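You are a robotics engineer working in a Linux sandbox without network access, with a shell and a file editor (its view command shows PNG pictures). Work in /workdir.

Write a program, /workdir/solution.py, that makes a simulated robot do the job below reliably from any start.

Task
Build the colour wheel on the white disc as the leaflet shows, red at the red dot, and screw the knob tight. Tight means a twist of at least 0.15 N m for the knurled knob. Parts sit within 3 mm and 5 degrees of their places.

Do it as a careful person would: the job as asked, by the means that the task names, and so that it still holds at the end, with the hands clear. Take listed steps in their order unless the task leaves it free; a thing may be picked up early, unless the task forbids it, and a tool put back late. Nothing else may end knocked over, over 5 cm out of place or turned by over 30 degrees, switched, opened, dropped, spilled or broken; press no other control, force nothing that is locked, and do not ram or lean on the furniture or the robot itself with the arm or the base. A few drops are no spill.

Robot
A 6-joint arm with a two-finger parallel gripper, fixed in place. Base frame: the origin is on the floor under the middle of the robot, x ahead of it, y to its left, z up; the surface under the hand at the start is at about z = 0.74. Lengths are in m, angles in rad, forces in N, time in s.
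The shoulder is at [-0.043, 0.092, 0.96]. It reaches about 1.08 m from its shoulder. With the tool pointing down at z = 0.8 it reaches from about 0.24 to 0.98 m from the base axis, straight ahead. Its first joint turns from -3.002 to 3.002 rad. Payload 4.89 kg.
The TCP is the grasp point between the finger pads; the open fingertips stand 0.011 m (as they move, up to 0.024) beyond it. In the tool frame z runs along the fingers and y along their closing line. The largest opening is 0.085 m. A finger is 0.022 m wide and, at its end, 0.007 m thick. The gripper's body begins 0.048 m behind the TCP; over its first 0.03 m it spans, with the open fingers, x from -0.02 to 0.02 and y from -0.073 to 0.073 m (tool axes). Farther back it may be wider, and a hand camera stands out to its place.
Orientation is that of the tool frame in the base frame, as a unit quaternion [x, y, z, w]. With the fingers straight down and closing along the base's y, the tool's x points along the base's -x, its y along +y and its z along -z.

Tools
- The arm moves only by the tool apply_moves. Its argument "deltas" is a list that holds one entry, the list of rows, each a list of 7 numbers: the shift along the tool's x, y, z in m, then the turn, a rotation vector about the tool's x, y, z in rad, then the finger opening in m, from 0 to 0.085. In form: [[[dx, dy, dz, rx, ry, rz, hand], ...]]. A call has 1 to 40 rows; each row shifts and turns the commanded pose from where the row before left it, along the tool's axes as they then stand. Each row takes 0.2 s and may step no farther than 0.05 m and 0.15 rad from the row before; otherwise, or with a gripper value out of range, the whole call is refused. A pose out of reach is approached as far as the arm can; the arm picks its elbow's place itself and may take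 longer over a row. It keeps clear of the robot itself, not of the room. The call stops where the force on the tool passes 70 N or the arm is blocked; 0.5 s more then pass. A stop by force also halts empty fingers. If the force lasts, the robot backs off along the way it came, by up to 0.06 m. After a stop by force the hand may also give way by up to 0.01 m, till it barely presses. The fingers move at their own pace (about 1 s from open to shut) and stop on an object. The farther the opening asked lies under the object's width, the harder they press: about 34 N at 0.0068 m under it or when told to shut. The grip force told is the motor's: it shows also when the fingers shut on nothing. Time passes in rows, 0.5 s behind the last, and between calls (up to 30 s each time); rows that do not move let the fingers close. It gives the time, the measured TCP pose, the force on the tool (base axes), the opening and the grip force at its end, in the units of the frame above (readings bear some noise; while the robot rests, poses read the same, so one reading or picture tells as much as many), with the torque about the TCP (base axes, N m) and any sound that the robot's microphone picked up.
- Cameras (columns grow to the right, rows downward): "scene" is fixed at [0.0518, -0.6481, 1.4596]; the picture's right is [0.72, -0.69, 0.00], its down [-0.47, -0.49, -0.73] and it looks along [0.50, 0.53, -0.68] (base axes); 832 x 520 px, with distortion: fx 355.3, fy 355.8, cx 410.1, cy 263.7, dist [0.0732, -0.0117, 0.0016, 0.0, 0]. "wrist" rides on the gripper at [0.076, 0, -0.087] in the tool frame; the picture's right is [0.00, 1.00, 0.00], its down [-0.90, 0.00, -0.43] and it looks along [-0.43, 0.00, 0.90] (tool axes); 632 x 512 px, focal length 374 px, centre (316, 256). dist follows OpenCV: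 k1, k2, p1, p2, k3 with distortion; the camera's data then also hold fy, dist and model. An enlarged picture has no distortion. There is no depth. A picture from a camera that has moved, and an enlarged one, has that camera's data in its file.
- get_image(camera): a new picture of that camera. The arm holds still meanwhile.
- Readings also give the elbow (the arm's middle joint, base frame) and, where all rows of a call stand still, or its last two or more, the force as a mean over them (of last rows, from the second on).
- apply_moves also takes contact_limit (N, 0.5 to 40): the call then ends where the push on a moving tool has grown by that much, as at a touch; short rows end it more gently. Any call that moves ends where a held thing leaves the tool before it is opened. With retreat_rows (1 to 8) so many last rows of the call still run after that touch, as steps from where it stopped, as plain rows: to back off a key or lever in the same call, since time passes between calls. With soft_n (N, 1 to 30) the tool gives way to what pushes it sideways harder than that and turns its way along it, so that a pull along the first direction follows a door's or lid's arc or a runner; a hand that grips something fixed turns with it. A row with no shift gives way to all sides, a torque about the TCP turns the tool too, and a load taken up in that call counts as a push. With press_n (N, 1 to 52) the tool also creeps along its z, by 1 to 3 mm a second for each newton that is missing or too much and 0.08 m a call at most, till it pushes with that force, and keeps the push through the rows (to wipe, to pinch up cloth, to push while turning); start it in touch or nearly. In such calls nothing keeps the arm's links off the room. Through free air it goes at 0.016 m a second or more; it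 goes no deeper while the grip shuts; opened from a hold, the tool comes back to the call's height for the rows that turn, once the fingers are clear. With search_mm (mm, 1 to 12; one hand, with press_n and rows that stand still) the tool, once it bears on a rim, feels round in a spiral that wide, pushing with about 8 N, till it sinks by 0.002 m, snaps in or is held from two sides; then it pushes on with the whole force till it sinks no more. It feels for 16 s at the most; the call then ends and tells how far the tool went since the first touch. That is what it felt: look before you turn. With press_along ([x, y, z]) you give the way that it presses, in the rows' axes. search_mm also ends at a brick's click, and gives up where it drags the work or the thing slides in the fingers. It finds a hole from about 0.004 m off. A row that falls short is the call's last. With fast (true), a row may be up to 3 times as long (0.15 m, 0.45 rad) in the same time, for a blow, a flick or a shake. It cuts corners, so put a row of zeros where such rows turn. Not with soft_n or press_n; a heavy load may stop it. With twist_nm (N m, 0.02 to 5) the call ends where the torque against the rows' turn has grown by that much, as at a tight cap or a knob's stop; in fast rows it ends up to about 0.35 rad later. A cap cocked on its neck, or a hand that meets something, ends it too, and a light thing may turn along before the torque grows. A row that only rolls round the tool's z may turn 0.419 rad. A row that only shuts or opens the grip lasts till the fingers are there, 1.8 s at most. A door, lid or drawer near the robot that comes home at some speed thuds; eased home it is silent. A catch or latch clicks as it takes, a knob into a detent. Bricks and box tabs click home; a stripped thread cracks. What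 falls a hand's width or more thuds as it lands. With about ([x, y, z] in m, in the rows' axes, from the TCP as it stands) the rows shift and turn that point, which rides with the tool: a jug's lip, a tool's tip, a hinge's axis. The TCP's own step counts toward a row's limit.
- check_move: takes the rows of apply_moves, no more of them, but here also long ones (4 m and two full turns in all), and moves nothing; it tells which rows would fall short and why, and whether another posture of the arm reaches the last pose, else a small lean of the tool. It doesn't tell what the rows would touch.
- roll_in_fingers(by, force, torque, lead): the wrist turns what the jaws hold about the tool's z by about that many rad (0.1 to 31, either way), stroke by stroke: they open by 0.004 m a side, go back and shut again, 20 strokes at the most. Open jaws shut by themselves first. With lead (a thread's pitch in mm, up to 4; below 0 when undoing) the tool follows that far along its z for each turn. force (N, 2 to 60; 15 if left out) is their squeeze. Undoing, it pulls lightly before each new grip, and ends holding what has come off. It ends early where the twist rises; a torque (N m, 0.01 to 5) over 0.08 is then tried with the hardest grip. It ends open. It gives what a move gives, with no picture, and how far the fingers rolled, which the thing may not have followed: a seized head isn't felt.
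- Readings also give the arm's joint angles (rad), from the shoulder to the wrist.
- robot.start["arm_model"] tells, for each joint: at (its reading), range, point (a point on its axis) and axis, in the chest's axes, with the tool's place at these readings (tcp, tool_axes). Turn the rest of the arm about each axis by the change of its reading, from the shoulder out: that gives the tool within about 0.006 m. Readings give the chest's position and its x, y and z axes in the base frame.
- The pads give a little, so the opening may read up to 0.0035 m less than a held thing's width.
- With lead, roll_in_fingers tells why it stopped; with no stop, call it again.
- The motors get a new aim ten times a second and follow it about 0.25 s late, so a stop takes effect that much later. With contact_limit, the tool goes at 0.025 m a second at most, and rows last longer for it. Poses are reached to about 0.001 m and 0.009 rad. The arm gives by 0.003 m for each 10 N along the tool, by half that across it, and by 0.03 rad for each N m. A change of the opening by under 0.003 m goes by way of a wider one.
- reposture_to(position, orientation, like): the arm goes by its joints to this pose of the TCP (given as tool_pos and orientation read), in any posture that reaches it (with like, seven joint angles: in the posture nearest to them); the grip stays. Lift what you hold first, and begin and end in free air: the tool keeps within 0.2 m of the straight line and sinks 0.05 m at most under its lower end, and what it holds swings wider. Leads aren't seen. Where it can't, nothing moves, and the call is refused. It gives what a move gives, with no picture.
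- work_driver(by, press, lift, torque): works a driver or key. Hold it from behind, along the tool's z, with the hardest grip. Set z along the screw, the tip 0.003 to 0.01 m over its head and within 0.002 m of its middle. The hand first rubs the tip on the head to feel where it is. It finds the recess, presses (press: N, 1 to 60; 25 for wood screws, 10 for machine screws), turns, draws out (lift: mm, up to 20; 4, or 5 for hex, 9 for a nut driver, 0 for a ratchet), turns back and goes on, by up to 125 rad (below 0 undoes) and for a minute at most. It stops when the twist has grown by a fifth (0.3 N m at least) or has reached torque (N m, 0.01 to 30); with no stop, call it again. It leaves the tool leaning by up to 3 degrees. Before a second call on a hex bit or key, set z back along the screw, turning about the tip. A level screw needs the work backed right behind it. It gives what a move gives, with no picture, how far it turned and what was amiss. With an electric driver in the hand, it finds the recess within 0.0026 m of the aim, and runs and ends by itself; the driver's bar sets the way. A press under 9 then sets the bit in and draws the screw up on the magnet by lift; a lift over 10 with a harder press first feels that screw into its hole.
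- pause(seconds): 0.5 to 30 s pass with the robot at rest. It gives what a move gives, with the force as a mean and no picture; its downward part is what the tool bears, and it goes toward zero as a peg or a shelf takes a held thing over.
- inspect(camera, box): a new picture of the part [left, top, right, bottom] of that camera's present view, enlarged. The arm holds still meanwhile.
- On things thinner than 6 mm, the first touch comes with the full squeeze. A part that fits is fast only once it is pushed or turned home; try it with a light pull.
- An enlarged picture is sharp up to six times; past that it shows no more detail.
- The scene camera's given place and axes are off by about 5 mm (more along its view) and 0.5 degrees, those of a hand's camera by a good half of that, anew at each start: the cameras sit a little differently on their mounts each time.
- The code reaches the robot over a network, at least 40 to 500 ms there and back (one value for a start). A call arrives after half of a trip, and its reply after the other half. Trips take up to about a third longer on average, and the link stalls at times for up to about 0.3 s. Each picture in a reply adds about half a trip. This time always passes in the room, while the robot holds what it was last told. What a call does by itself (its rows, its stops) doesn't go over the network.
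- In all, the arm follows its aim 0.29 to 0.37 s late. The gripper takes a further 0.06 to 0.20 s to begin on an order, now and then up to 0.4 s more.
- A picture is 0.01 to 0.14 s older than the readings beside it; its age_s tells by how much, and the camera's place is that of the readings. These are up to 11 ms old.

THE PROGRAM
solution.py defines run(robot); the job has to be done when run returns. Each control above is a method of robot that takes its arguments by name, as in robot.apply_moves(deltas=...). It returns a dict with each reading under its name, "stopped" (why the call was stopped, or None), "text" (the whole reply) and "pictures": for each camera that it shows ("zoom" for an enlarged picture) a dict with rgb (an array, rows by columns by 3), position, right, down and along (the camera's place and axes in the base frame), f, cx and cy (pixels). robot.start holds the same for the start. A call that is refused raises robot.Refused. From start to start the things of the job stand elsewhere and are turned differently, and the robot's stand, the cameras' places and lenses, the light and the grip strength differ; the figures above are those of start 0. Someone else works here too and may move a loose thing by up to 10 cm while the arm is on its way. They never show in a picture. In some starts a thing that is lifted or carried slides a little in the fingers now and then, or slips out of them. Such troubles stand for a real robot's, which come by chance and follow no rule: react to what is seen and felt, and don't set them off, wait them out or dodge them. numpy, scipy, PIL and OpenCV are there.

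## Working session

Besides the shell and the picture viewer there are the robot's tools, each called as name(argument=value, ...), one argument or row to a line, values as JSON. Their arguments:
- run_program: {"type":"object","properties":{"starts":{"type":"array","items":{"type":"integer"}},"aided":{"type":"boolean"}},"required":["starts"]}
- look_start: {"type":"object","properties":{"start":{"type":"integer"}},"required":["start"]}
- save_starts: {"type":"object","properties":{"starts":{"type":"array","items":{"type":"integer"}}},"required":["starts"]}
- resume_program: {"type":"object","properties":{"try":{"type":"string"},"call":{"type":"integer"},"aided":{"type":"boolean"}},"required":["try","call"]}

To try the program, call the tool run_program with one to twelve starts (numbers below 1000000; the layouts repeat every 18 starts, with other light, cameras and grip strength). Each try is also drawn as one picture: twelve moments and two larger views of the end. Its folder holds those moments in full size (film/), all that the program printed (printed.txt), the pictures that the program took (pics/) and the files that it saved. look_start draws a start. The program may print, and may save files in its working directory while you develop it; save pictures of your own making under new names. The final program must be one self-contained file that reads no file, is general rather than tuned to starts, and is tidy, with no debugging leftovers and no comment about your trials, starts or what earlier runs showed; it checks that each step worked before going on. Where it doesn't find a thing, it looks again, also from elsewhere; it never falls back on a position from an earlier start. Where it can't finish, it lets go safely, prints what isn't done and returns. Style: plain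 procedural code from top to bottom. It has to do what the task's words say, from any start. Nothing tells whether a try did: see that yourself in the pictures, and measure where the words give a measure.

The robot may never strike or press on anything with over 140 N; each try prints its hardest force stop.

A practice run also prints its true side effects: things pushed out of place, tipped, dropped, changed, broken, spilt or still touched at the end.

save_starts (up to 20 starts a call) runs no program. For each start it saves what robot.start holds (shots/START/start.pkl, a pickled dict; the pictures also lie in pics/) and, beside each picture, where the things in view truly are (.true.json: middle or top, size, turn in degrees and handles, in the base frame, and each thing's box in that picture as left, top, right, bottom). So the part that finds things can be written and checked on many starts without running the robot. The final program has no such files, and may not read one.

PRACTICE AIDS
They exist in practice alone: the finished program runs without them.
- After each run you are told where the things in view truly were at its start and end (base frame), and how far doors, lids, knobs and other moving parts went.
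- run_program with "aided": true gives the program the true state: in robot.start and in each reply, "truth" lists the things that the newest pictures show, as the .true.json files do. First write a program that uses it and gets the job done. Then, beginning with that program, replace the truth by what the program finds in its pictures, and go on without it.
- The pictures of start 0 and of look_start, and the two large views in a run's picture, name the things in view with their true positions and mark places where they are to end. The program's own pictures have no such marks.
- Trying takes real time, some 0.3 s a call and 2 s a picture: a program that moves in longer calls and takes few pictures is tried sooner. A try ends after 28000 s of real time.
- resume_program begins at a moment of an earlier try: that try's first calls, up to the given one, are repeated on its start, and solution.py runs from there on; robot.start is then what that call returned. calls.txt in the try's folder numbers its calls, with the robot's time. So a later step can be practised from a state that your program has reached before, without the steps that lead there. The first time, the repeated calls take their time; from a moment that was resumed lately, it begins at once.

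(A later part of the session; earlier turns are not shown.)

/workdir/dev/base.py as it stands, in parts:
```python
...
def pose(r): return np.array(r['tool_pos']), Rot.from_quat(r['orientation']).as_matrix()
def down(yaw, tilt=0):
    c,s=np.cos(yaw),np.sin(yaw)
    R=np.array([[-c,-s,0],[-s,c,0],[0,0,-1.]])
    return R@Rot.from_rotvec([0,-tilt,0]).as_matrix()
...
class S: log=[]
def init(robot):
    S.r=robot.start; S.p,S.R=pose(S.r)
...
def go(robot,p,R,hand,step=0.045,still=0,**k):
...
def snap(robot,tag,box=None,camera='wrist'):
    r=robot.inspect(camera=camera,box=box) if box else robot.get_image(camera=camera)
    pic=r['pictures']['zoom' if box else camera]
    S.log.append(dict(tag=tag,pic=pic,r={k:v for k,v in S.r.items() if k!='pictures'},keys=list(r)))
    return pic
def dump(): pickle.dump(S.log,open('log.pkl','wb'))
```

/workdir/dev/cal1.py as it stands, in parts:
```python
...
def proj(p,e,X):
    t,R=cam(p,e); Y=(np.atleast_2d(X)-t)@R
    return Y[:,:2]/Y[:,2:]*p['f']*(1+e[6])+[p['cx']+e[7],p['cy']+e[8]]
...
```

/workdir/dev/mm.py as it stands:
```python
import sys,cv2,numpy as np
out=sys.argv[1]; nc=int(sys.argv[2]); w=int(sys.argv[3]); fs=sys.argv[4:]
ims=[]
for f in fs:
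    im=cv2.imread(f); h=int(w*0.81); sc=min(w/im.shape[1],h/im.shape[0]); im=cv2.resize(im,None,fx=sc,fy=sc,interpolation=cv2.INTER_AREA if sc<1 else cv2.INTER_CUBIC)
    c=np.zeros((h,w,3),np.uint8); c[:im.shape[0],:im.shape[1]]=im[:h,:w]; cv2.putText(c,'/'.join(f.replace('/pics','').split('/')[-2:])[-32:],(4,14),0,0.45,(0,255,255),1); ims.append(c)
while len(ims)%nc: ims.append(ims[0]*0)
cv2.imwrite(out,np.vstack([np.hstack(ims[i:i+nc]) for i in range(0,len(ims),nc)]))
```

View /workdir/dev/a.png

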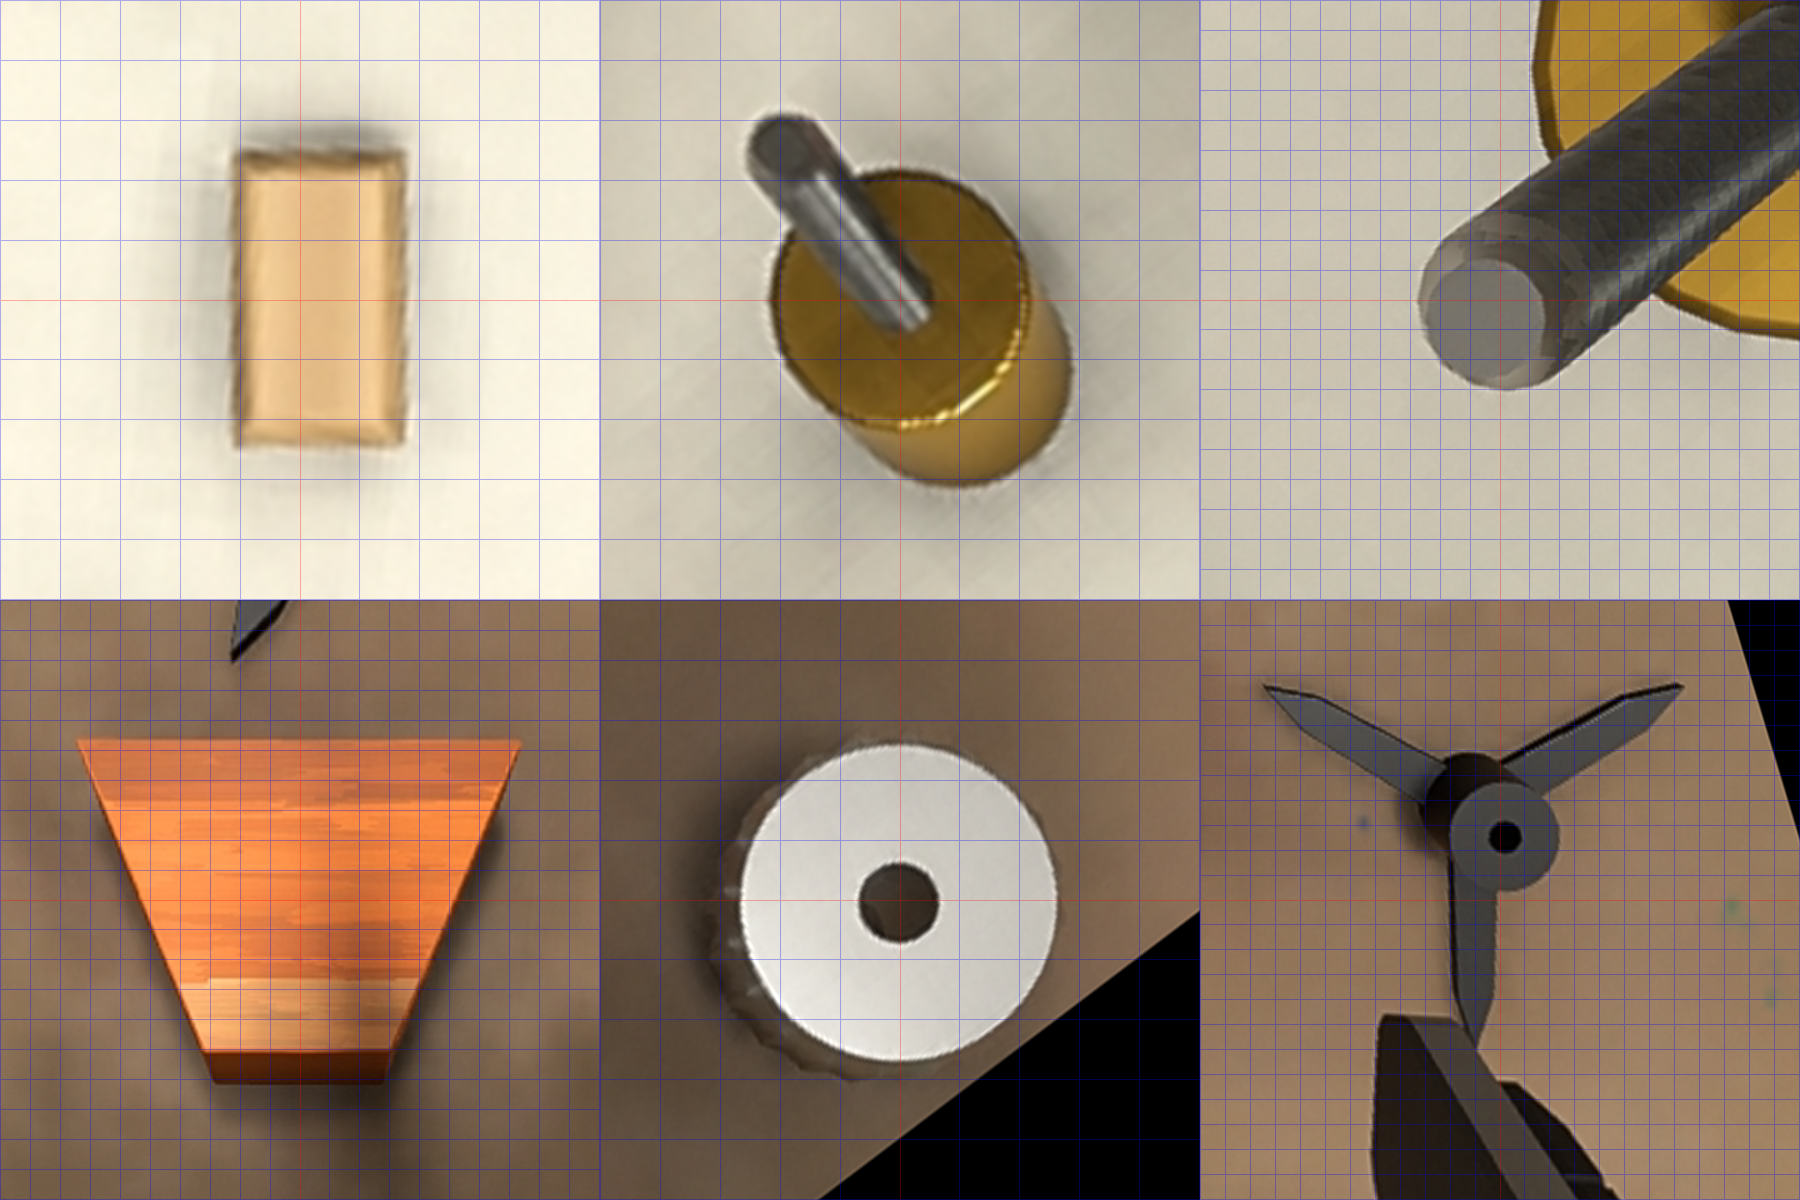

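```bash
cd /workdir; cat dev/base.py > solution.py; cat >> solution.py <<'E'
def fine(robot,p,R,hand):
    go(robot,p,R,hand,still=1)
    for i in range(3):
        e=pose(S.r)[0]-p
        if np.hypot(*e[:2])<0.0005: break
        go(robot,S.p-e*0.8,R,hand,still=1)
    print('fine',np.round((pose(S.r)[0]-p)*1000,1))
def txt():
    print('   ',' | '.join(l for l in S.r['text'].split('\n') if not l.startswith(('chest','elbow','joint ang','orient','time'))), [k for k in S.r if k not in ('truth','pictures') and not k.startswith(('chest','elbow','joint','orient','time','ft_','tool'))])
def run(robot):
    init(robot)
    c=np.array([.7432,.2995]); a=np.radians(-128.65)
    b=np.array([.5716,.1455]); by=np.radians(37)
    go(robot,[*b,.84],down(by),0.07); fine(robot,[*b,.78],down(by),0.07); fine(robot,[*b,.7635],down(by),0.07)
    go(robot,S.p,S.R,0.04,still=3); g=pose(S.r)[0]; print('grip',g-[*b,0])
    go(robot,[*b,.85],down(by),0.04)
    th=a-np.pi/4; u=np.array([np.cos(th),np.sin(th)]); v=np.array([-u[1],u[0]]); R=down(th-np.pi/2); s=c+.066*u
    go(robot,[*s,.85],R,0.04)
    for off in (0*u,.002*u,.003*u,.002*v,.003*v,0*u):
        fine(robot,[*(s+off),.797],R,0.04); p=S.p.copy()
        go(robot,[*p[:2],.783],R,0.04,step=.002,contact_limit=10); txt(); print('OFF',off,'->',(pose(S.r)[0]-[*s,.7855])*1000)
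        S.p=np.array([*p[:2],S.p[2]]); S.R=R
        if not off.any(): snap(robot,'placed')
        if off is not None and S.r['time']>0: 
            last=S.p.copy()
        go(robot,[*p[:2],.80],R,0.04,step=.005); txt()
    go(robot,last,R,0.04,step=.003)
    go(robot,last,R,0.062,still=2); go(robot,[*last[:2],.86],R,0.062); snap(robot,'placed')
    # pointer
    h=np.array([.5207,.2307]); py=np.radians(130-90)
    go(robot,[*h,.86],down(py),0.036); fine(robot,[*h,.785],down(py),0.036); snap(robot,'ptr'); fine(robot,[*h,.7697],down(py),0.036)
    go(robot,S.p,S.R,0.01,still=3); g=pose(S.r)[0]; print('grip',g-[*h,0]); snap(robot,'ptr')
    go(robot,[*h,.86],down(py),0.01); snap(robot,'ptr')
    R=down(a+np.pi+2*np.pi/3*0+np.pi/3)
    go(robot,[*c,.86],R,0.01); fine(robot,[*c,.838],R,0.01); snap(robot,'ptr')
    S.r=robot.apply_moves(deltas=[[[0,0,0,0,0,0,.01]]*5],press_n=8,search_mm=4); txt(); S.p,S.R=pose(S.r)
    snap(robot,'ptr')
    go(robot,S.p,S.R,0.036,still=2); go(robot,[*c,.86],R,0.036); snap(robot,'ptr')
    # knob
    k=np.array([.656,.1088]); R=down(np.radians(30))
    go(robot,[*k,.86],R,0.042); fine(robot,[*k,.785],R,0.042); fine(robot,[*k,.7665],R,0.042)
    go(robot,S.p,S.R,0.015,still=3); g=pose(S.r)[0]; print('grip',g-[*k,0]); snap(robot,'knob')
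    go(robot,[*k,.87],R,0.015); go(robot,[*c,.87],R,0.015); fine(robot,[*c,.835],R,0.015); snap(robot,'knob')
    S.r=robot.apply_moves(deltas=[[[0,0,0,0,0,0,.015]]*5],press_n=8,search_mm=4); txt(); S.p,S.R=pose(S.r)
    snap(robot,'knob')
    for i in range(5):
        S.r=robot.roll_in_fingers(by=25,torque=0.25,lead=1.0); txt(); snap(robot,'knob')
    S.p,S.R=pose(S.r)
    go(robot,[*c,.88],S.R,0.05); snap(robot,'end')
    dump()
E
```

```text
(no output)
```

run_program(
  starts=[16],
  aided=true,
)

```text
start 16: the program ran to its end; ended at 301 s after 93 calls; force stops 0; side effects: none; picture: runs/006_start16/film.png
truly, at the start (base frame, m): wheel disc middle [0.743, 0.299, 0.773], turned -39.0 degrees; red colour block middle [0.891, 0.117, 0.748], turned -47.0 degrees; orange colour block middle [0.572, 0.145, 0.748], turned 37.0 degrees; yellow colour block middle [1.007, 0.151, 0.748], turned -48.0 degrees; green colour block middle [0.386, 0.335, 0.748], turned -128.0 degrees; teal colour block middle [0.687, -0.047, 0.748], turned 87.0 degrees; blue colour block middle [0.587, 0.625, 0.748], turned 165.0 degrees; purple colour block middle [0.46, 0.431, 0.748], turned 132.0 degrees; pink colour block middle [0.84, 0.008, 0.748], turned 70.0 degrees; three-armed pointer middle [0.531, 0.238, 0.747], turned 130.0 degrees; knurled knob middle [0.656, 0.109, 0.748], turned -5.0 degrees
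truly, at the end (base frame, m): wheel disc middle [0.742, 0.298, 0.773], turned -46.0 degrees; red colour block middle [0.891, 0.117, 0.748], turned -47.0 degrees; orange colour block middle [0.675, 0.3, 0.77], turned 89.0 degrees; yellow colour block middle [1.007, 0.151, 0.748], turned -48.0 degrees; green colour block middle [0.386, 0.335, 0.748], turned -128.0 degrees; teal colour block middle [0.687, -0.047, 0.748], turned 87.0 degrees; blue colour block middle [0.587, 0.625, 0.748], turned 165.0 degrees; purple colour block middle [0.46, 0.431, 0.748], turned 132.0 degrees; pink colour block middle [0.84, 0.008, 0.748], turned 70.0 degrees; three-armed pointer middle [0.739, 0.311, 0.786], turned -166.0 degrees; knurled knob middle [0.742, 0.298, 0.801], turned -33.0 degrees; leaflet middle [0.89, 0.494, 0.873], turned -45.0 degrees; thumb nut middle [0.99, 0.007, 0.748], turned -45.0 degrees; pressure block middle [0.94, -0.042, 0.747], turned -41.0 degrees; brass spacer middle [0.894, -0.088, 0.746], turned -50.0 degrees
.1] rot [ 2.4 -1.4  2.2] None t 102.5 F [-0.1, 0.1, -0.8] w 0.0272 44.2
go [0.7432 0.2995 0.835 ] err [ 0.3 -0.3  0.8] rot [ 2.4 -1.4  2.2] None t 103.6 F [-1.0, 0.8, -0.5] w 0.0272 44.0
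fine [ 0.3 -0.3  0.8]
    tool_pos: [0.7429, 0.2985, 0.8247] | ft_force: [0.3, 0.7, 0.4] | mean force: [-2.31, 0.03, 5.41] | ft_torque: [0.0, 0.0, -0.03] | width: 0.0272 | grasp_force: 43.6 | joints allow a turn about the tool's z of: [3.316, -2.618] | the tool went since the first touch: [-0.0005, -0.0006, -0.006] | stopped in row 5: it sank and bears again, or is held from two sides; the commanded pose is now the measured one ['stopped', 'text', 'mean force', 'width', 'grasp_force', 'the tool went since the first touch', 'stopped in row 5']
    tool_pos: [0.7414, 0.2979, 0.8225] | ft_force: [-0.3, -0.9, -0.1] | mean force: [-0.1, 0.1, -0.02] | ft_torque: [-0.06, -0.01, -0.02] | width: 0.0414 | grasp_force: 0.1 | fingers rolled: 18.675 | strokes: 7 ['stopped', 'text', 'mean force', 'width', 'grasp_force', 'fingers rolled', 'strokes']
    tool_pos: [0.7416, 0.2986, 0.8203] | ft_force: [-0.2, 0.8, 0.1] | mean force: [0.11, 0.17, -0.17] | ft_torque: [-0.01, 0.0, 0.03] | width: 0.0414 | grasp_force: 0.1 | fingers rolled: 15.708 | strokes: 6 ['stopped', 'text', 'mean force', 'width', 'grasp_force', 'fingers rolled', 'strokes']
    tool_pos: [0.7417, 0.2983, 0.8205] | ft_force: [-0.1, 0.0, -0.2] | mean force: [0.05, 0.17, -0.12] | ft_torque: [-0.02, -0.01, 0.01] | width: 0.0413 | grasp_force: 0.0 | fingers rolled: 3.526 | strokes: 4 | stopped: the twist at the wrist rose to the torque asked for ['stopped', 'text', 'mean force', 'width', 'grasp_force', 'fingers rolled', 'strokes']
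    tool_pos: [0.7417, 0.2984, 0.8206] | ft_force: [0.0, -0.4, -0.2] | mean force: [0.0, 0.01, -0.24] | ft_torque: [0.0, 0.0, 0.03] | width: 0.0413 | grasp_force: 0.0 | fingers rolled: 0.0 | strokes: 2 | stopped: the twist at the wrist rose to the torque asked for ['stopped', 'text', 'mean force', 'width', 'grasp_force', 'fingers rolled', 'strokes']
    tool_pos: [0.7419, 0.2984, 0.8207] | ft_force: [0.5, -0.5, 0.2] | mean force: [0.05, 0.27, -0.02] | ft_torque: [0.01, 0.01, -0.01] | width: 0.0413 | grasp_force: 0.2 | fingers rolled: 0.0 | strokes: 2 | stopped: the twist at the wrist rose to the torque asked for ['stopped', 'text', 'mean force', 'width', 'grasp_force', 'fingers rolled', 'strokes']
go [0.7432 0.2995 0.88  ] err [-0.2  2.9 -1. ] rot [0. 0. 0.] None t 300.8 F [0.4, 0.5, 0.0] w 0.0499 0.1
```

```bash
cd /workdir/runs/006_start16; grep -v '^go' printed.txt | cut -c1-420 | sed 's/joints allow[^|]*|//; s/\[.stopped.*//' | head -48; tail -22 calls.txt; cd pics;  python3 ../../../dev/mm.py /workdir/dev/a.png 4 474 $(ls *.png | tail -n +4)
```

```text
fine [-0.5  0.1 -0.1]
fine [-0.3  0.   0.5]
grip [-3.000e-04  0.000e+00  7.642e-01]
fine [-0.  -0.4  0.8]
    tool_pos: [0.6779, 0.2924, 0.7863] | ft_force: [0.2, -0.7, 1.1] | ft_torque: [-0.07, 0.03, 0.01] | width: 0.0522 | grasp_force: 44.2 |  stopped in row 8: the force on the tool changed by as much as was asked; the commanded pose now lies on the row's line, as far along as the tool got 
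OFF [-0. -0.] -> [0.29507784 0.19970981 0.8       ]
    tool_pos: [0.6769, 0.2916, 0.799] | ft_force: [-0.4, -0.3, 0.3] | ft_torque: [0.01, 0.04, 0.03] | width: 0.0522 | grasp_force: 43.5 | joints allow a turn about the tool's z of: [4.363, -1.571] 
fine [ 0.1 -0.3  0. ]
    tool_pos: [0.6771, 0.2925, 0.7865] | ft_force: [3.7, -2.3, 7.0] | ft_torque: [-0.07, 0.05, 0.05] | width: 0.0522 | grasp_force: 43.6 | joints allow a turn about the tool's z of: [4.363, -1.571] 
OFF [-0.00198773 -0.0002212 ] -> [-0.50492216  0.29970981  1.        ]
    tool_pos: [0.6747, 0.292, 0.8008] | ft_force: [0.4, 0.9, -0.4] | ft_torque: [0.0, 0.02, 0.02] | width: 0.0522 | grasp_force: 44.0 | joints allow a turn about the tool's z of: [4.363, -1.571] 
fine [-0.   0.   0.5]
    tool_pos: [0.6759, 0.2922, 0.7861] | ft_force: [2.7, 1.5, 7.8] | ft_torque: [-0.1, 0.14, 0.0] | width: 0.0522 | grasp_force: 43.8 | joints allow a turn about the tool's z of: [4.363, -1.571] 
OFF [-0.00298159 -0.0003318 ] -> [-1.70492216e+00 -2.90191663e-04  6.00000000e-01]
    tool_pos: [0.6743, 0.2925, 0.7997] | ft_force: [-0.2, -0.7, -1.3] | ft_torque: [0.01, -0.03, 0.04] | width: 0.0522 | grasp_force: 44.1 | joints allow a turn about the tool's z of: [4.363, -1.571] 
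fine [ 0.3 -0.2  0.3]
    tool_pos: [0.678, 0.2896, 0.7942] | ft_force: [-1.2, -0.2, -0.3] | ft_torque: [-0.02, 0.03, 0.0] | width: 0.0522 | grasp_force: 43.6 |  stopped in row 6: the force on the tool changed by as much as was asked; the commanded pose now lies on the row's line, as far along as the tool got 
OFF [ 0.0002212  -0.00198773] -> [ 0.39507784 -2.60029019  8.7       ]
    tool_pos: [0.6778, 0.2896, 0.7991] | ft_force: [-1.2, 0.8, -0.1] | ft_torque: [-0.04, -0.02, 0.03] | width: 0.0522 | grasp_force: 43.5 | joints allow a turn about the tool's z of: [4.363, -1.571] 
fine [ 0.6 -0.3 -0.4]
    tool_pos: [0.6784, 0.2894, 0.7943] | ft_force: [0.7, -1.0, 0.1] | ft_torque: [-0.02, 0.01, 0.03] | width: 0.0522 | grasp_force: 44.3 |  stopped in row 6: the force on the tool changed by as much as was asked; the commanded pose now lies on the row's line, as far along as the tool got 
OFF [ 0.0003318  -0.00298159] -> [ 0.79507784 -2.80029019  8.8       ]
    tool_pos: [0.6783, 0.2874, 0.8004] | ft_force: [-0.2, 0.3, -0.6] | ft_torque: [-0.03, 0.0, 0.01] | width: 0.0522 | grasp_force: 43.4 | joints allow a turn about the tool's z of: [4.363, -1.571] 
fine [-0.   0.2 -0.2]
    tool_pos: [0.6759, 0.2924, 0.7864] | ft_force: [-3.5, -2.7, 7.3] | ft_torque: [-0.05, 0.16, 0.0] | width: 0.0522 | grasp_force: 43.9 | joints allow a turn about the tool's z of: [4.363, -1.571] 
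OFF [-0. -0.] -> [-1.70492216  0.19970981  0.9       ]
    tool_pos: [0.6776, 0.2919, 0.7985] | ft_force: [0.0, 0.6, -0.1] | ft_torque: [-0.02, -0.03, -0.03] | width: 0.0522 | grasp_force: 43.9 | joints allow a turn about the tool's z of: [4.363, -1.571] 
fine [0.  0.7 1. ]
fine [0.2 0.3 0.6]
grip [2.000e-04 2.000e-04 7.704e-01]
fine [ 0.4  1.1 -0.5]
    tool_pos: [0.7413, 0.2994, 0.8095] | ft_force: [0.1, 1.0, 1.1] | mean force: [-0.59, 0.03, 4.77] | ft_torque: [-0.02, -0.03, 0.01] | width: 0.0219 | grasp_force: 43.6 |  the tool went since the first touch: [-0.0026, -0.0012, -0.027] | stopped in row 5: it sank and bears again, or is held from two sides; the commanded pose is now the measured one ['stopp
fine [-0.2 -0.4 -0.4]
fine [ 0.1  1.  -0.4]
grip [0.     0.0009 0.7662]
fine [ 0.3 -0.3  0.8]
    tool_pos: [0.7429, 0.2985, 0.8247] | ft_force: [0.3, 0.7, 0.4] | mean force: [-2.31, 0.03, 5.41] | ft_torque: [0.0, 0.0, -0.03] | width: 0.0272 | grasp_force: 43.6 |  the tool went since the first touch: [-0.0005, -0.0006, -0.006] | stopped in row 5: it sank and bears again, or is held from two sides; the commanded pose is now the measured one 
    tool_pos: [0.7414, 0.2979, 0.8225] | ft_force: [-0.3, -0.9, -0.1] | mean force: [-0.1, 0.1, -0.02] | ft_torque: [-0.06, -0.01, -0.02] | width: 0.0414 | grasp_force: 0.1 | fingers rolled: 18.675 | strokes: 7 
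    tool_pos: [0.7416, 0.2986, 0.8203] | ft_force: [-0.2, 0.8, 0.1] | mean force: [0.11, 0.17, -0.17] | ft_torque: [-0.01, 0.0, 0.03] | width: 0.0414 | grasp_force: 0.1 | fingers rolled: 15.708 | strokes: 6 
    tool_pos: [0.7417, 0.2983, 0.8205] | ft_force: [-0.1, 0.0, -0.2] | mean force: [0.05, 0.17, -0.12] | ft_torque: [-0.02, -0.01, 0.01] | width: 0.0413 | grasp_force: 0.0 | fingers rolled: 3.526 | strokes: 4 | stopped: the twist at the wrist rose to the torque asked for 
    tool_pos: [0.7417, 0.2984, 0.8206] | ft_force: [0.0, -0.4, -0.2] | mean force: [0.0, 0.01, -0.24] | ft_torque: [0.0, 0.0, 0.03] | width: 0.0413 | grasp_force: 0.0 | fingers rolled: 0.0 | strokes: 2 | stopped: the twist at the wrist rose to the torque asked for 
    tool_pos: [0.7419, 0.2984, 0.8207] | ft_force: [0.5, -0.5, 0.2] | mean force: [0.05, 0.27, -0.02] | ft_torque: [0.01, 0.01, -0.01] | width: 0.0413 | grasp_force: 0.2 | fingers rolled: 0.0 | strokes: 2 | stopped: the twist at the wrist rose to the torque asked for 
72 95.9 s apply_moves
73 97.0 s apply_moves
74 99.1 s apply_moves
75 99.2 s get_image
76 100.6 s apply_moves
77 102.5 s apply_moves
78 103.6 s apply_moves
79 103.7 s get_image
80 107.5 s apply_moves
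81 107.6 s get_image
82 173.7 s roll_in_fingers
83 173.8 s get_image
84 238.7 s roll_in_fingers
85 238.8 s get_image
86 273.7 s roll_in_fingers
87 273.8 s get_image
88 286.6 s roll_in_fingers
89 286.7 s get_image
90 299.5 s roll_in_fingers
91 299.6 s get_image
92 300.8 s apply_moves
93 300.9 s get_image
```

View /workdir/dev/a.png

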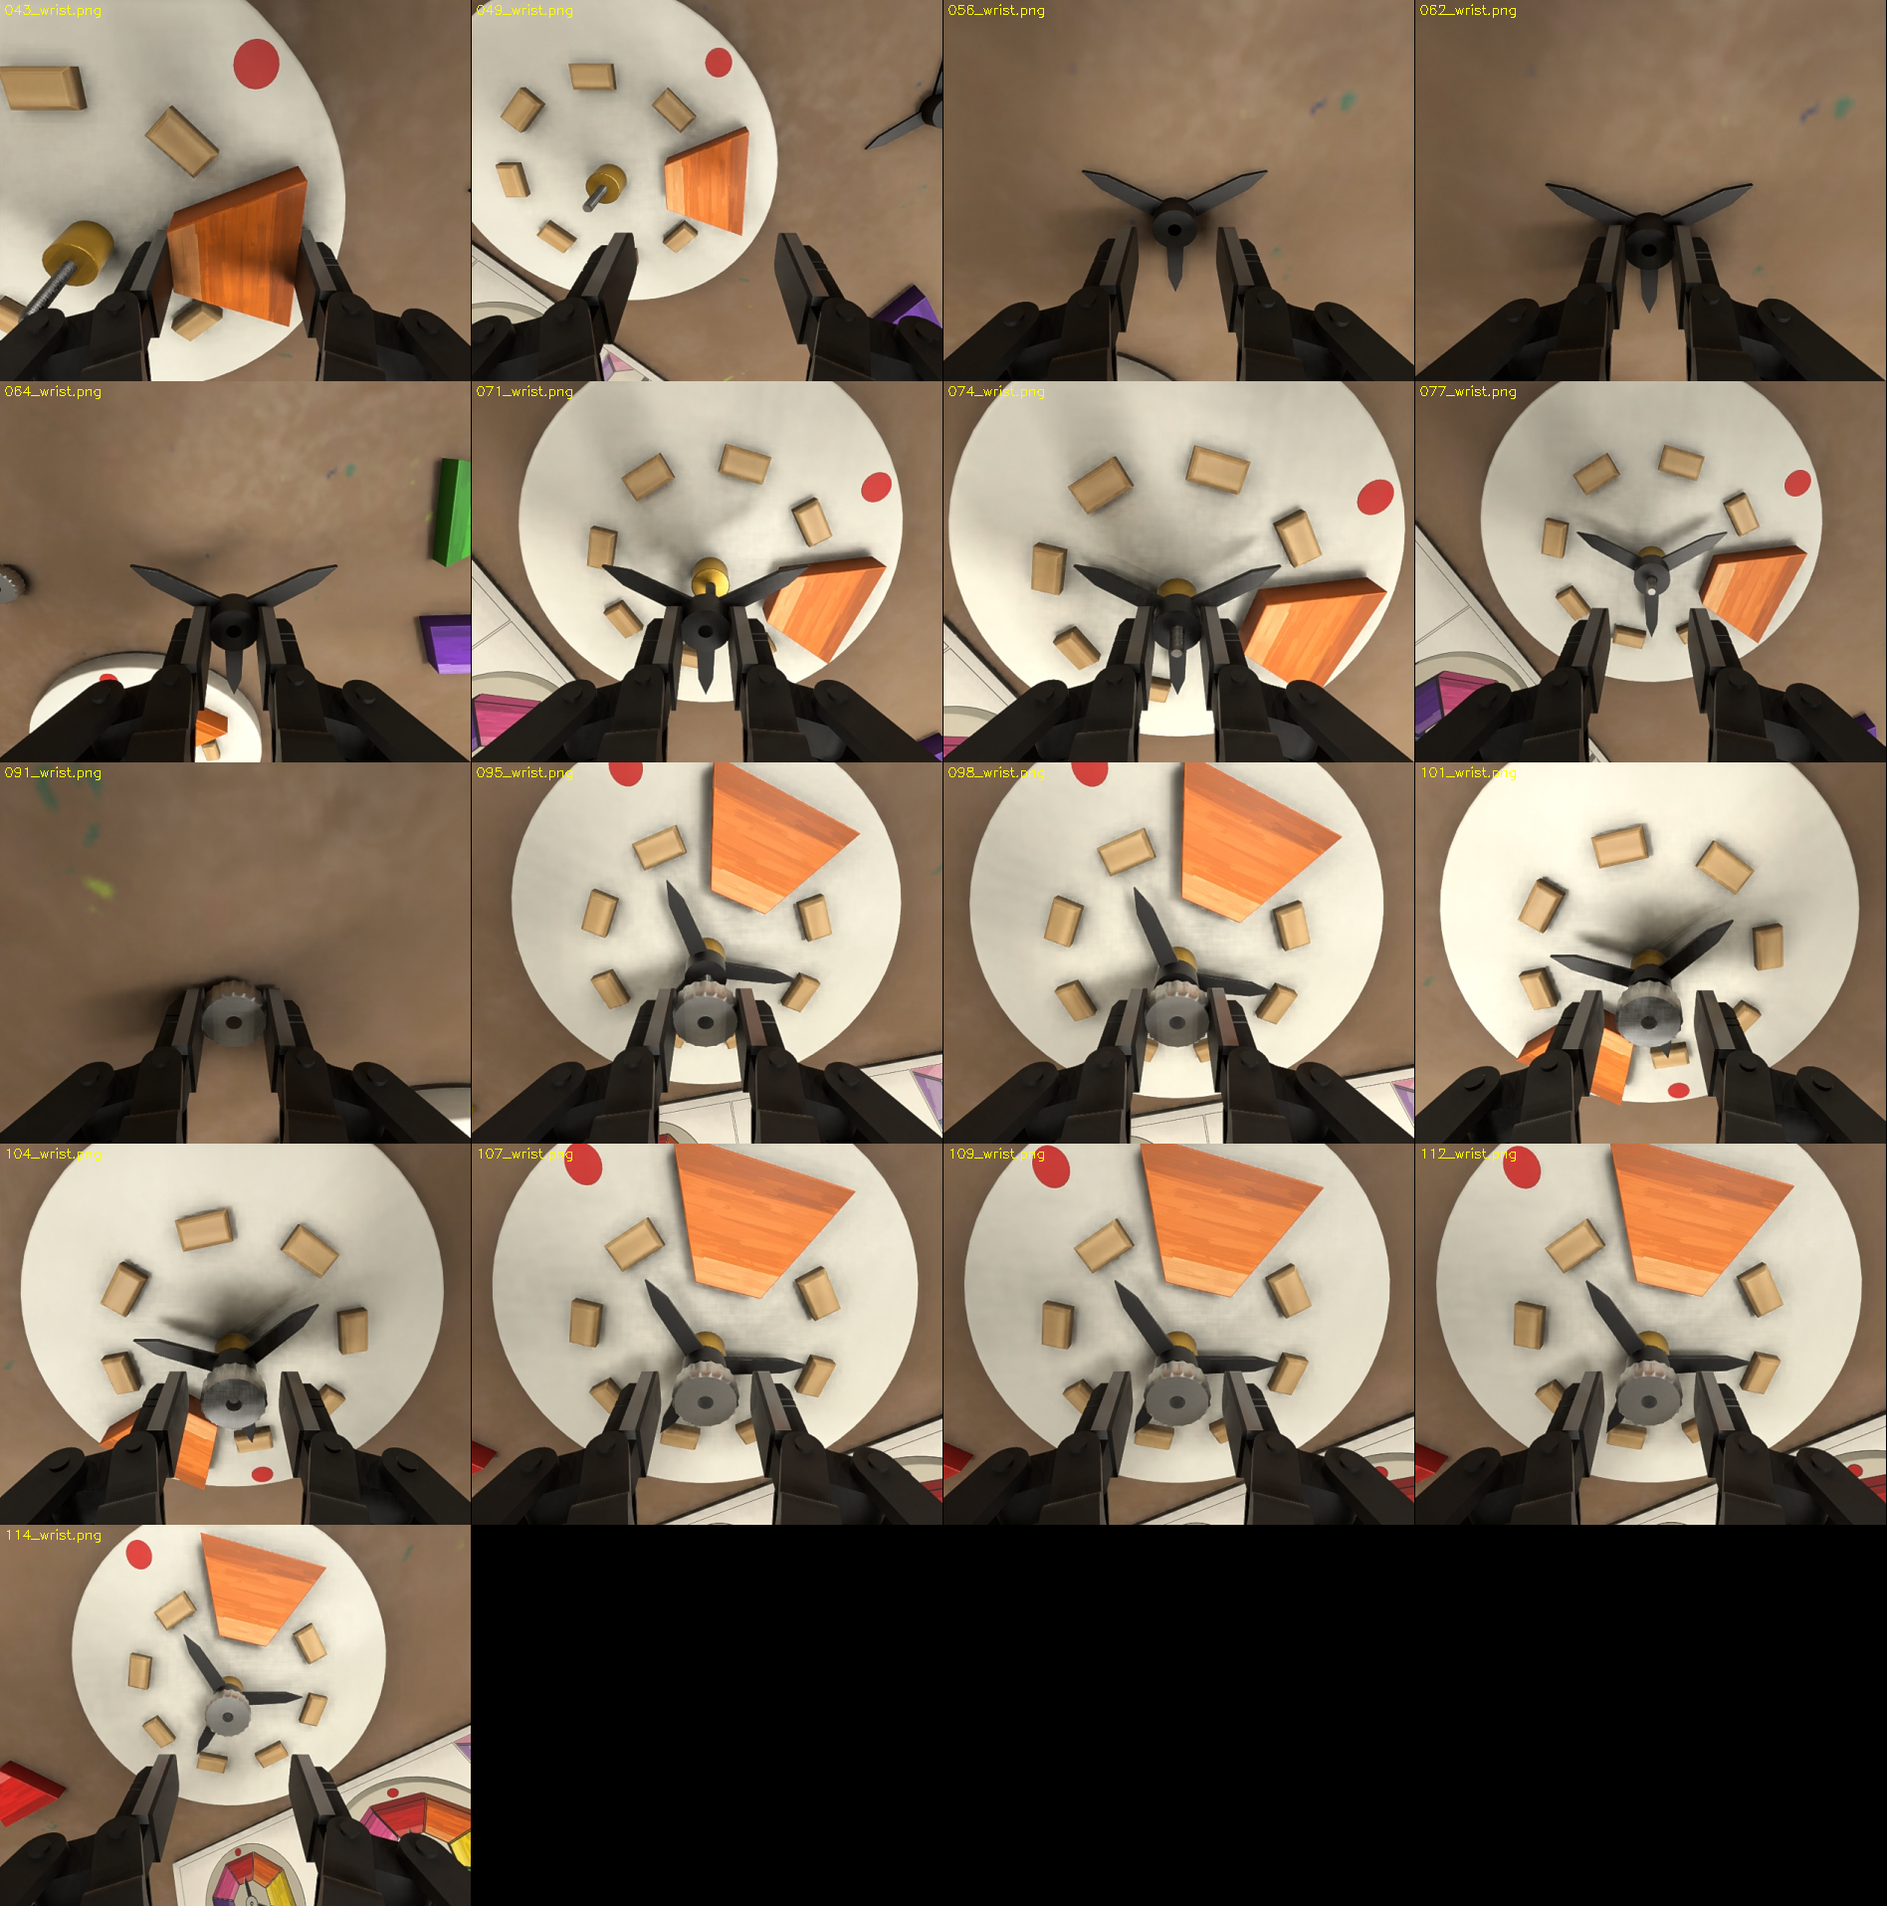

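```bash
cd /workdir; cat dev/base.py > solution.py; cat >> solution.py <<'E'
def run(robot):
    init(robot)
    cam=robot.start['pictures']['scene']
    p=np.array([.55,-.05,1.12]); z=p-cam['position']; yw=np.arctan2(z[1],z[0])
    q=p+[0,0,.12]; Y=q-cam['position']; uv=np.array([Y@cam['right'],Y@cam['down']])/(Y@cam['along'])*cam['f']+[cam['cx'],cam['cy']]
    box=[int(uv[0]-170),max(0,int(uv[1]-110)),int(uv[0]+170),int(uv[1]+110)]
    for a,w in ((yw-np.pi/2,0.085),(yw,0.085),(yw,0.052),(yw,0.0)):
        go(robot,p,down(a),w,still=5); snap(robot,'g',box,'scene')
    dump()
E
```

```text
(no output)
```

run_program(
  starts=[16],
  aided=true,
)

```text
start 16: the program ran to its end; ended at 13 s after 8 calls; force stops 0; side effects: none; picture: runs/007_start16/film.png
truly, at the start (base frame, m): wheel disc middle [0.743, 0.299, 0.773], turned -39.0 degrees; red colour block middle [0.891, 0.117, 0.748], turned -47.0 degrees; orange colour block middle [0.572, 0.145, 0.748], turned 37.0 degrees; yellow colour block middle [1.007, 0.151, 0.748], turned -48.0 degrees; green colour block middle [0.386, 0.335, 0.748], turned -128.0 degrees; teal colour block middle [0.687, -0.047, 0.748], turned 87.0 degrees; blue colour block middle [0.587, 0.625, 0.748], turned 165.0 degrees; purple colour block middle [0.46, 0.431, 0.748], turned 132.0 degrees; pink colour block middle [0.84, 0.008, 0.748], turned 70.0 degrees; three-armed pointer middle [0.531, 0.238, 0.747], turned 130.0 degrees; knurled knob middle [0.656, 0.109, 0.748], turned -5.0 degrees
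truly, at the end (base frame, m): wheel disc middle [0.743, 0.299, 0.773], turned -39.0 degrees; red colour block middle [0.891, 0.117, 0.748], turned -47.0 degrees; orange colour block middle [0.572, 0.145, 0.748], turned 37.0 degrees; yellow colour block middle [1.007, 0.151, 0.748], turned -48.0 degrees; green colour block middle [0.386, 0.335, 0.748], turned -128.0 degrees; teal colour block middle [0.687, -0.047, 0.748], turned 87.0 degrees; blue colour block middle [0.587, 0.625, 0.748], turned 165.0 degrees; purple colour block middle [0.46, 0.431, 0.748], turned 132.0 degrees; pink colour block middle [0.84, 0.008, 0.748], turned 70.0 degrees; three-armed pointer middle [0.531, 0.238, 0.747], turned 130.0 degrees; knurled knob middle [0.656, 0.109, 0.748], turned -5.0 degrees
go [ 0.55 -0.05  1.12] err [1.6 2.3 1.8] rot [-2.5 -1.3 -1.1] None t 3.5 F [0.1, 0.6, 0.7] w 0.0854 0.0
go [ 0.55 -0.05  1.12] err [ 0.   0.5 -0.1] rot [ 3.6 -2.7 -2.9] None t 7.8 F [0.0, -0.1, 0.0] w 0.0854 0.0
go [ 0.55 -0.05  1.12] err [ 0.   0.5 -0.1] rot [ 3.6 -2.7 -2.9] None t 10.3 F [0.1, -0.1, -0.2] w 0.0525 0.0
go [ 0.55 -0.05  1.12] err [ 0.   0.5 -0.1] rot [ 3.6 -2.7 -2.9] None t 13.2 F [0.5, -0.4, -0.3] w 0.0 35.6
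```

```bash
cd /workdir; cat > dev/g.py <<'E'
import sys; sys.path.insert(0,'dev')
from cal1 import *
L=pickle.load(open('runs/007_start16/log.pkl','rb')); ims=[]
for l,ax in zip(L[:3],(0,1,1)):
    p=np.array(l['r']['tool_pos']); R=Rot.from_quat(l['r']['orientation']).as_matrix()
    U,V=np.meshgrid(np.arange(-.13,.13,.0005),np.arange(-.27,.04,.0005))
    X=p+U[...,None]*R[:,ax]+V[...,None]*R[:,2]
    uv=proj(l['pic'],np.zeros(9),X.reshape(-1,3)).reshape(*U.shape,2).astype(np.float32)
    im=cv2.remap(l['pic']['rgb'],uv[...,0],uv[...,1],cv2.INTER_CUBIC)[...,::-1]; im=(255*(im/255.)**.55).astype(np.uint8); o=im.copy()
    for k in range(20,520,40): cv2.line(o,(k,0),(k,620),(0,0,255) if k==260 else (255,0,0),1)
    for k in range(20,620,40): cv2.line(o,(0,k),(520,k),(0,0,255) if k==540 else (255,0,0),1)
    ims.append(cv2.addWeighted(im,.7,o,.3,0))
cv2.imwrite('dev/a.png',np.hstack(ims))
E
python3 dev/g.py
```

```text
(no output)
```

View /workdir/dev/a.png

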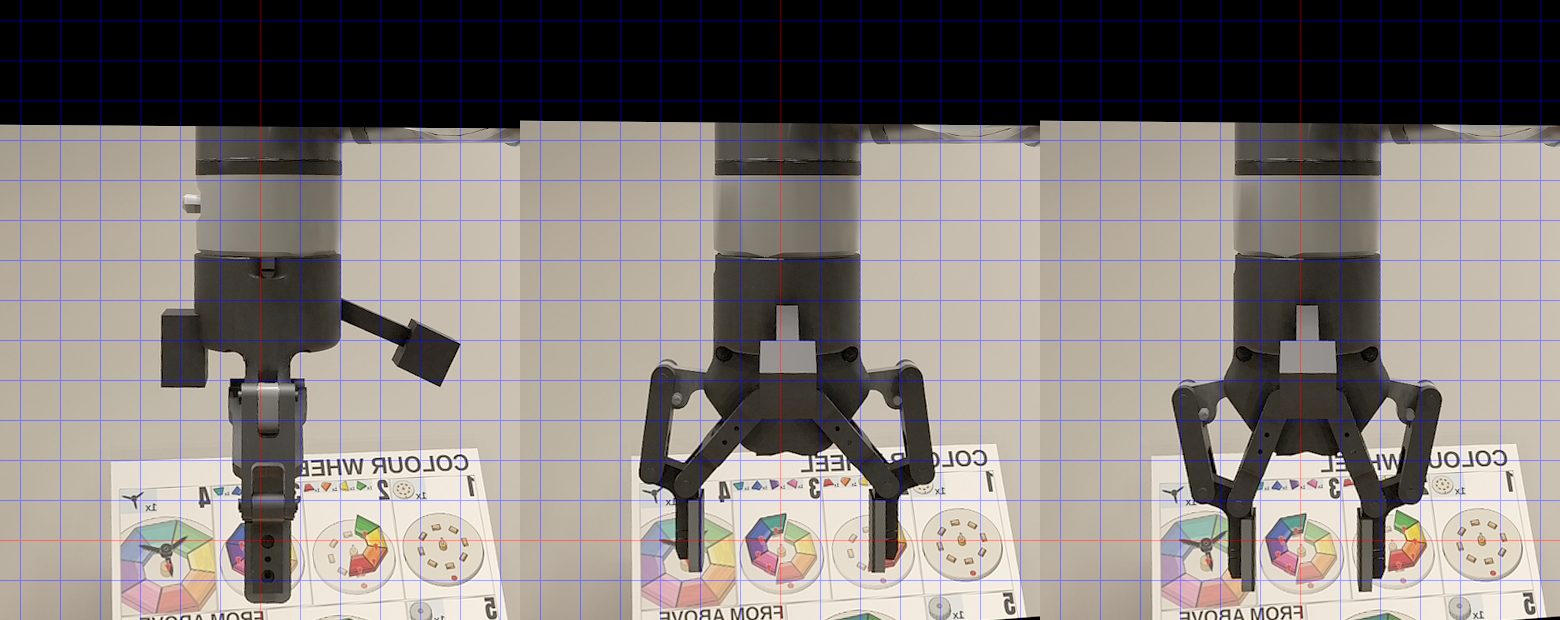

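save_starts(
  starts=[18,19,20,21,22,23,24,25,26,27,28,29,30,31,32,33,34,35,36,37],
)

```text
shots/18: start.pkl, pics/000_scene.true.json, pics/000_wrist.true.json
shots/19: start.pkl, pics/000_scene.true.json, pics/000_wrist.true.json
shots/20: start.pkl, pics/000_scene.true.json, pics/000_wrist.true.json
shots/21: start.pkl, pics/000_scene.true.json, pics/000_wrist.true.json
shots/22: start.pkl, pics/000_scene.true.json, pics/000_wrist.true.json
shots/23: start.pkl, pics/000_scene.true.json, pics/000_wrist.true.json
shots/24: start.pkl, pics/000_scene.true.json, pics/000_wrist.true.json
shots/25: start.pkl, pics/000_scene.true.json, pics/000_wrist.true.json
shots/26: start.pkl, pics/000_scene.true.json, pics/000_wrist.true.json
shots/27: start.pkl, pics/000_scene.true.json, pics/000_wrist.true.json
shots/28: start.pkl, pics/000_scene.true.json, pics/000_wrist.true.json
shots/29: start.pkl, pics/000_scene.true.json, pics/000_wrist.true.json
shots/30: start.pkl, pics/000_scene.true.json, pics/000_wrist.true.json
shots/31: start.pkl, pics/000_scene.true.json, pics/000_wrist.true.json
shots/32: start.pkl, pics/000_scene.true.json, pics/000_wrist.true.json
shots/33: start.pkl, pics/000_scene.true.json, pics/000_wrist.true.json
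shots/34: start.pkl, pics/000_scene.true.json, pics/000_wrist.true.json
shots/35: start.pkl, pics/000_scene.true.json, pics/000_wrist.true.json
shots/36: start.pkl, pics/000_scene.true.json, pics/000_wrist.true.json
shots/37: start.pkl, pics/000_scene.true.json, pics/000_wrist.true.json
```

save_starts(
  starts=[38,39,40,41,42,43,44,45,46,47,48,49,50,51,52,53,54,55,56,57],
)

```text
shots/38: start.pkl, pics/000_scene.true.json, pics/000_wrist.true.json
shots/39: start.pkl, pics/000_scene.true.json, pics/000_wrist.true.json
shots/40: start.pkl, pics/000_scene.true.json, pics/000_wrist.true.json
shots/41: start.pkl, pics/000_scene.true.json, pics/000_wrist.true.json
shots/42: start.pkl, pics/000_scene.true.json, pics/000_wrist.true.json
shots/43: start.pkl, pics/000_scene.true.json, pics/000_wrist.true.json
shots/44: start.pkl, pics/000_scene.true.json, pics/000_wrist.true.json
shots/45: start.pkl, pics/000_scene.true.json, pics/000_wrist.true.json
shots/46: start.pkl, pics/000_scene.true.json, pics/000_wrist.true.json
shots/47: start.pkl, pics/000_scene.true.json, pics/000_wrist.true.json
shots/48: start.pkl, pics/000_scene.true.json, pics/000_wrist.true.json
shots/49: start.pkl, pics/000_scene.true.json, pics/000_wrist.true.json
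shots/50: start.pkl, pics/000_scene.true.json, pics/000_wrist.true.json
shots/51: start.pkl, pics/000_scene.true.json, pics/000_wrist.true.json
shots/52: start.pkl, pics/000_scene.true.json, pics/000_wrist.true.json
shots/53: start.pkl, pics/000_scene.true.json, pics/000_wrist.true.json
shots/54: start.pkl, pics/000_scene.true.json, pics/000_wrist.true.json
shots/55: start.pkl, pics/000_scene.true.json, pics/000_wrist.true.json
shots/56: start.pkl, pics/000_scene.true.json, pics/000_wrist.true.json
shots/57: start.pkl, pics/000_scene.true.json, pics/000_wrist.true.json
```

save_starts(
  starts=[58,59,60,61,62,63,64,65,66,67,68,69,70,71,72,73,74,75,76,77],
)

```text
shots/58: start.pkl, pics/000_scene.true.json, pics/000_wrist.true.json
shots/59: start.pkl, pics/000_scene.true.json, pics/000_wrist.true.json
shots/60: start.pkl, pics/000_scene.true.json, pics/000_wrist.true.json
shots/61: start.pkl, pics/000_scene.true.json, pics/000_wrist.true.json
shots/62: start.pkl, pics/000_scene.true.json, pics/000_wrist.true.json
shots/63: start.pkl, pics/000_scene.true.json, pics/000_wrist.true.json
shots/64: start.pkl, pics/000_scene.true.json, pics/000_wrist.true.json
shots/65: start.pkl, pics/000_scene.true.json, pics/000_wrist.true.json
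shots/66: start.pkl, pics/000_scene.true.json, pics/000_wrist.true.json
shots/67: start.pkl, pics/000_scene.true.json, pics/000_wrist.true.json
shots/68: start.pkl, pics/000_scene.true.json, pics/000_wrist.true.json
shots/69: start.pkl, pics/000_scene.true.json, pics/000_wrist.true.json
shots/70: start.pkl, pics/000_scene.true.json, pics/000_wrist.true.json
shots/71: start.pkl, pics/000_scene.true.json, pics/000_wrist.true.json
shots/72: start.pkl, pics/000_scene.true.json, pics/000_wrist.true.json
shots/73: start.pkl, pics/000_scene.true.json, pics/000_wrist.true.json
shots/74: start.pkl, pics/000_scene.true.json, pics/000_wrist.true.json
shots/75: start.pkl, pics/000_scene.true.json, pics/000_wrist.true.json
shots/76: start.pkl, pics/000_scene.true.json, pics/000_wrist.true.json
shots/77: start.pkl, pics/000_scene.true.json, pics/000_wrist.true.json
```

```bash
cd /workdir; python3 - <<'E'
import json,pickle,numpy as np
def T(s):
    T={}
    for c in('scene','wrist'):
        for t in json.load(open(f'shots/{s}/pics/000_{c}.true.json'))['things']: T[t['name']]=t
    return T
for s in range(18,78):
    a,b=T(s),T(s%18)
    d=max(np.abs(np.array(a[k]['centre'])-b[k]['centre']).max() for k in a if k in b and 'brass' not in k and 'pressure' not in k and 'thumb' not in k)
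    if d>0: print(s,d)
d=pickle.load(open('shots/18/start.pkl','rb')); print(d['tool_pos'],d['pictures']['scene']['position'],d['pictures']['scene']['along'],d['pictures']['wrist']['f'])
print({(pickle.load(open(f'shots/{s}/start.pkl','rb'))['pictures']['wrist']['f'],pickle.load(open(f'shots/{s}/start.pkl','rb'))['pictures']['scene']['model']) for s in range(78)})
E
python3 dev/mm.py dev/a.png 6 316 $(for s in $(seq 18 53); do echo shots/$s/pics/000_wrist.png; done)
```

```text
18 0.0010000000000000009
20 0.0010000000000000009
21 0.0010000000000000009
24 0.0010000000000000009
26 0.0010000000000000009
29 0.0010000000000000009
33 0.001000000000000112
34 0.0010000000000000009
36 0.0010000000000000009
38 0.0010000000000000009
39 0.0010000000000000009
44 0.0010000000000000009
46 0.0010000000000000009
49 0.0010000000000000009
52 0.0010000000000000009
54 0.0010000000000000009
56 0.0010000000000000009
57 0.0010000000000000009
60 0.0010000000000000009
62 0.0010000000000000009
64 0.0010000000000000009
65 0.0010000000000000009
67 0.0010000000000000009
71 0.0010000000000000009
74 0.0010000000000000009
75 0.0010000000000000009
[0.5605, 0.0146, 1.0736] [ 0.223  -0.6484  1.3009] [ 0.8448  0.4379 -0.3074] 374.0
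{(374.0, 'radial')}
```

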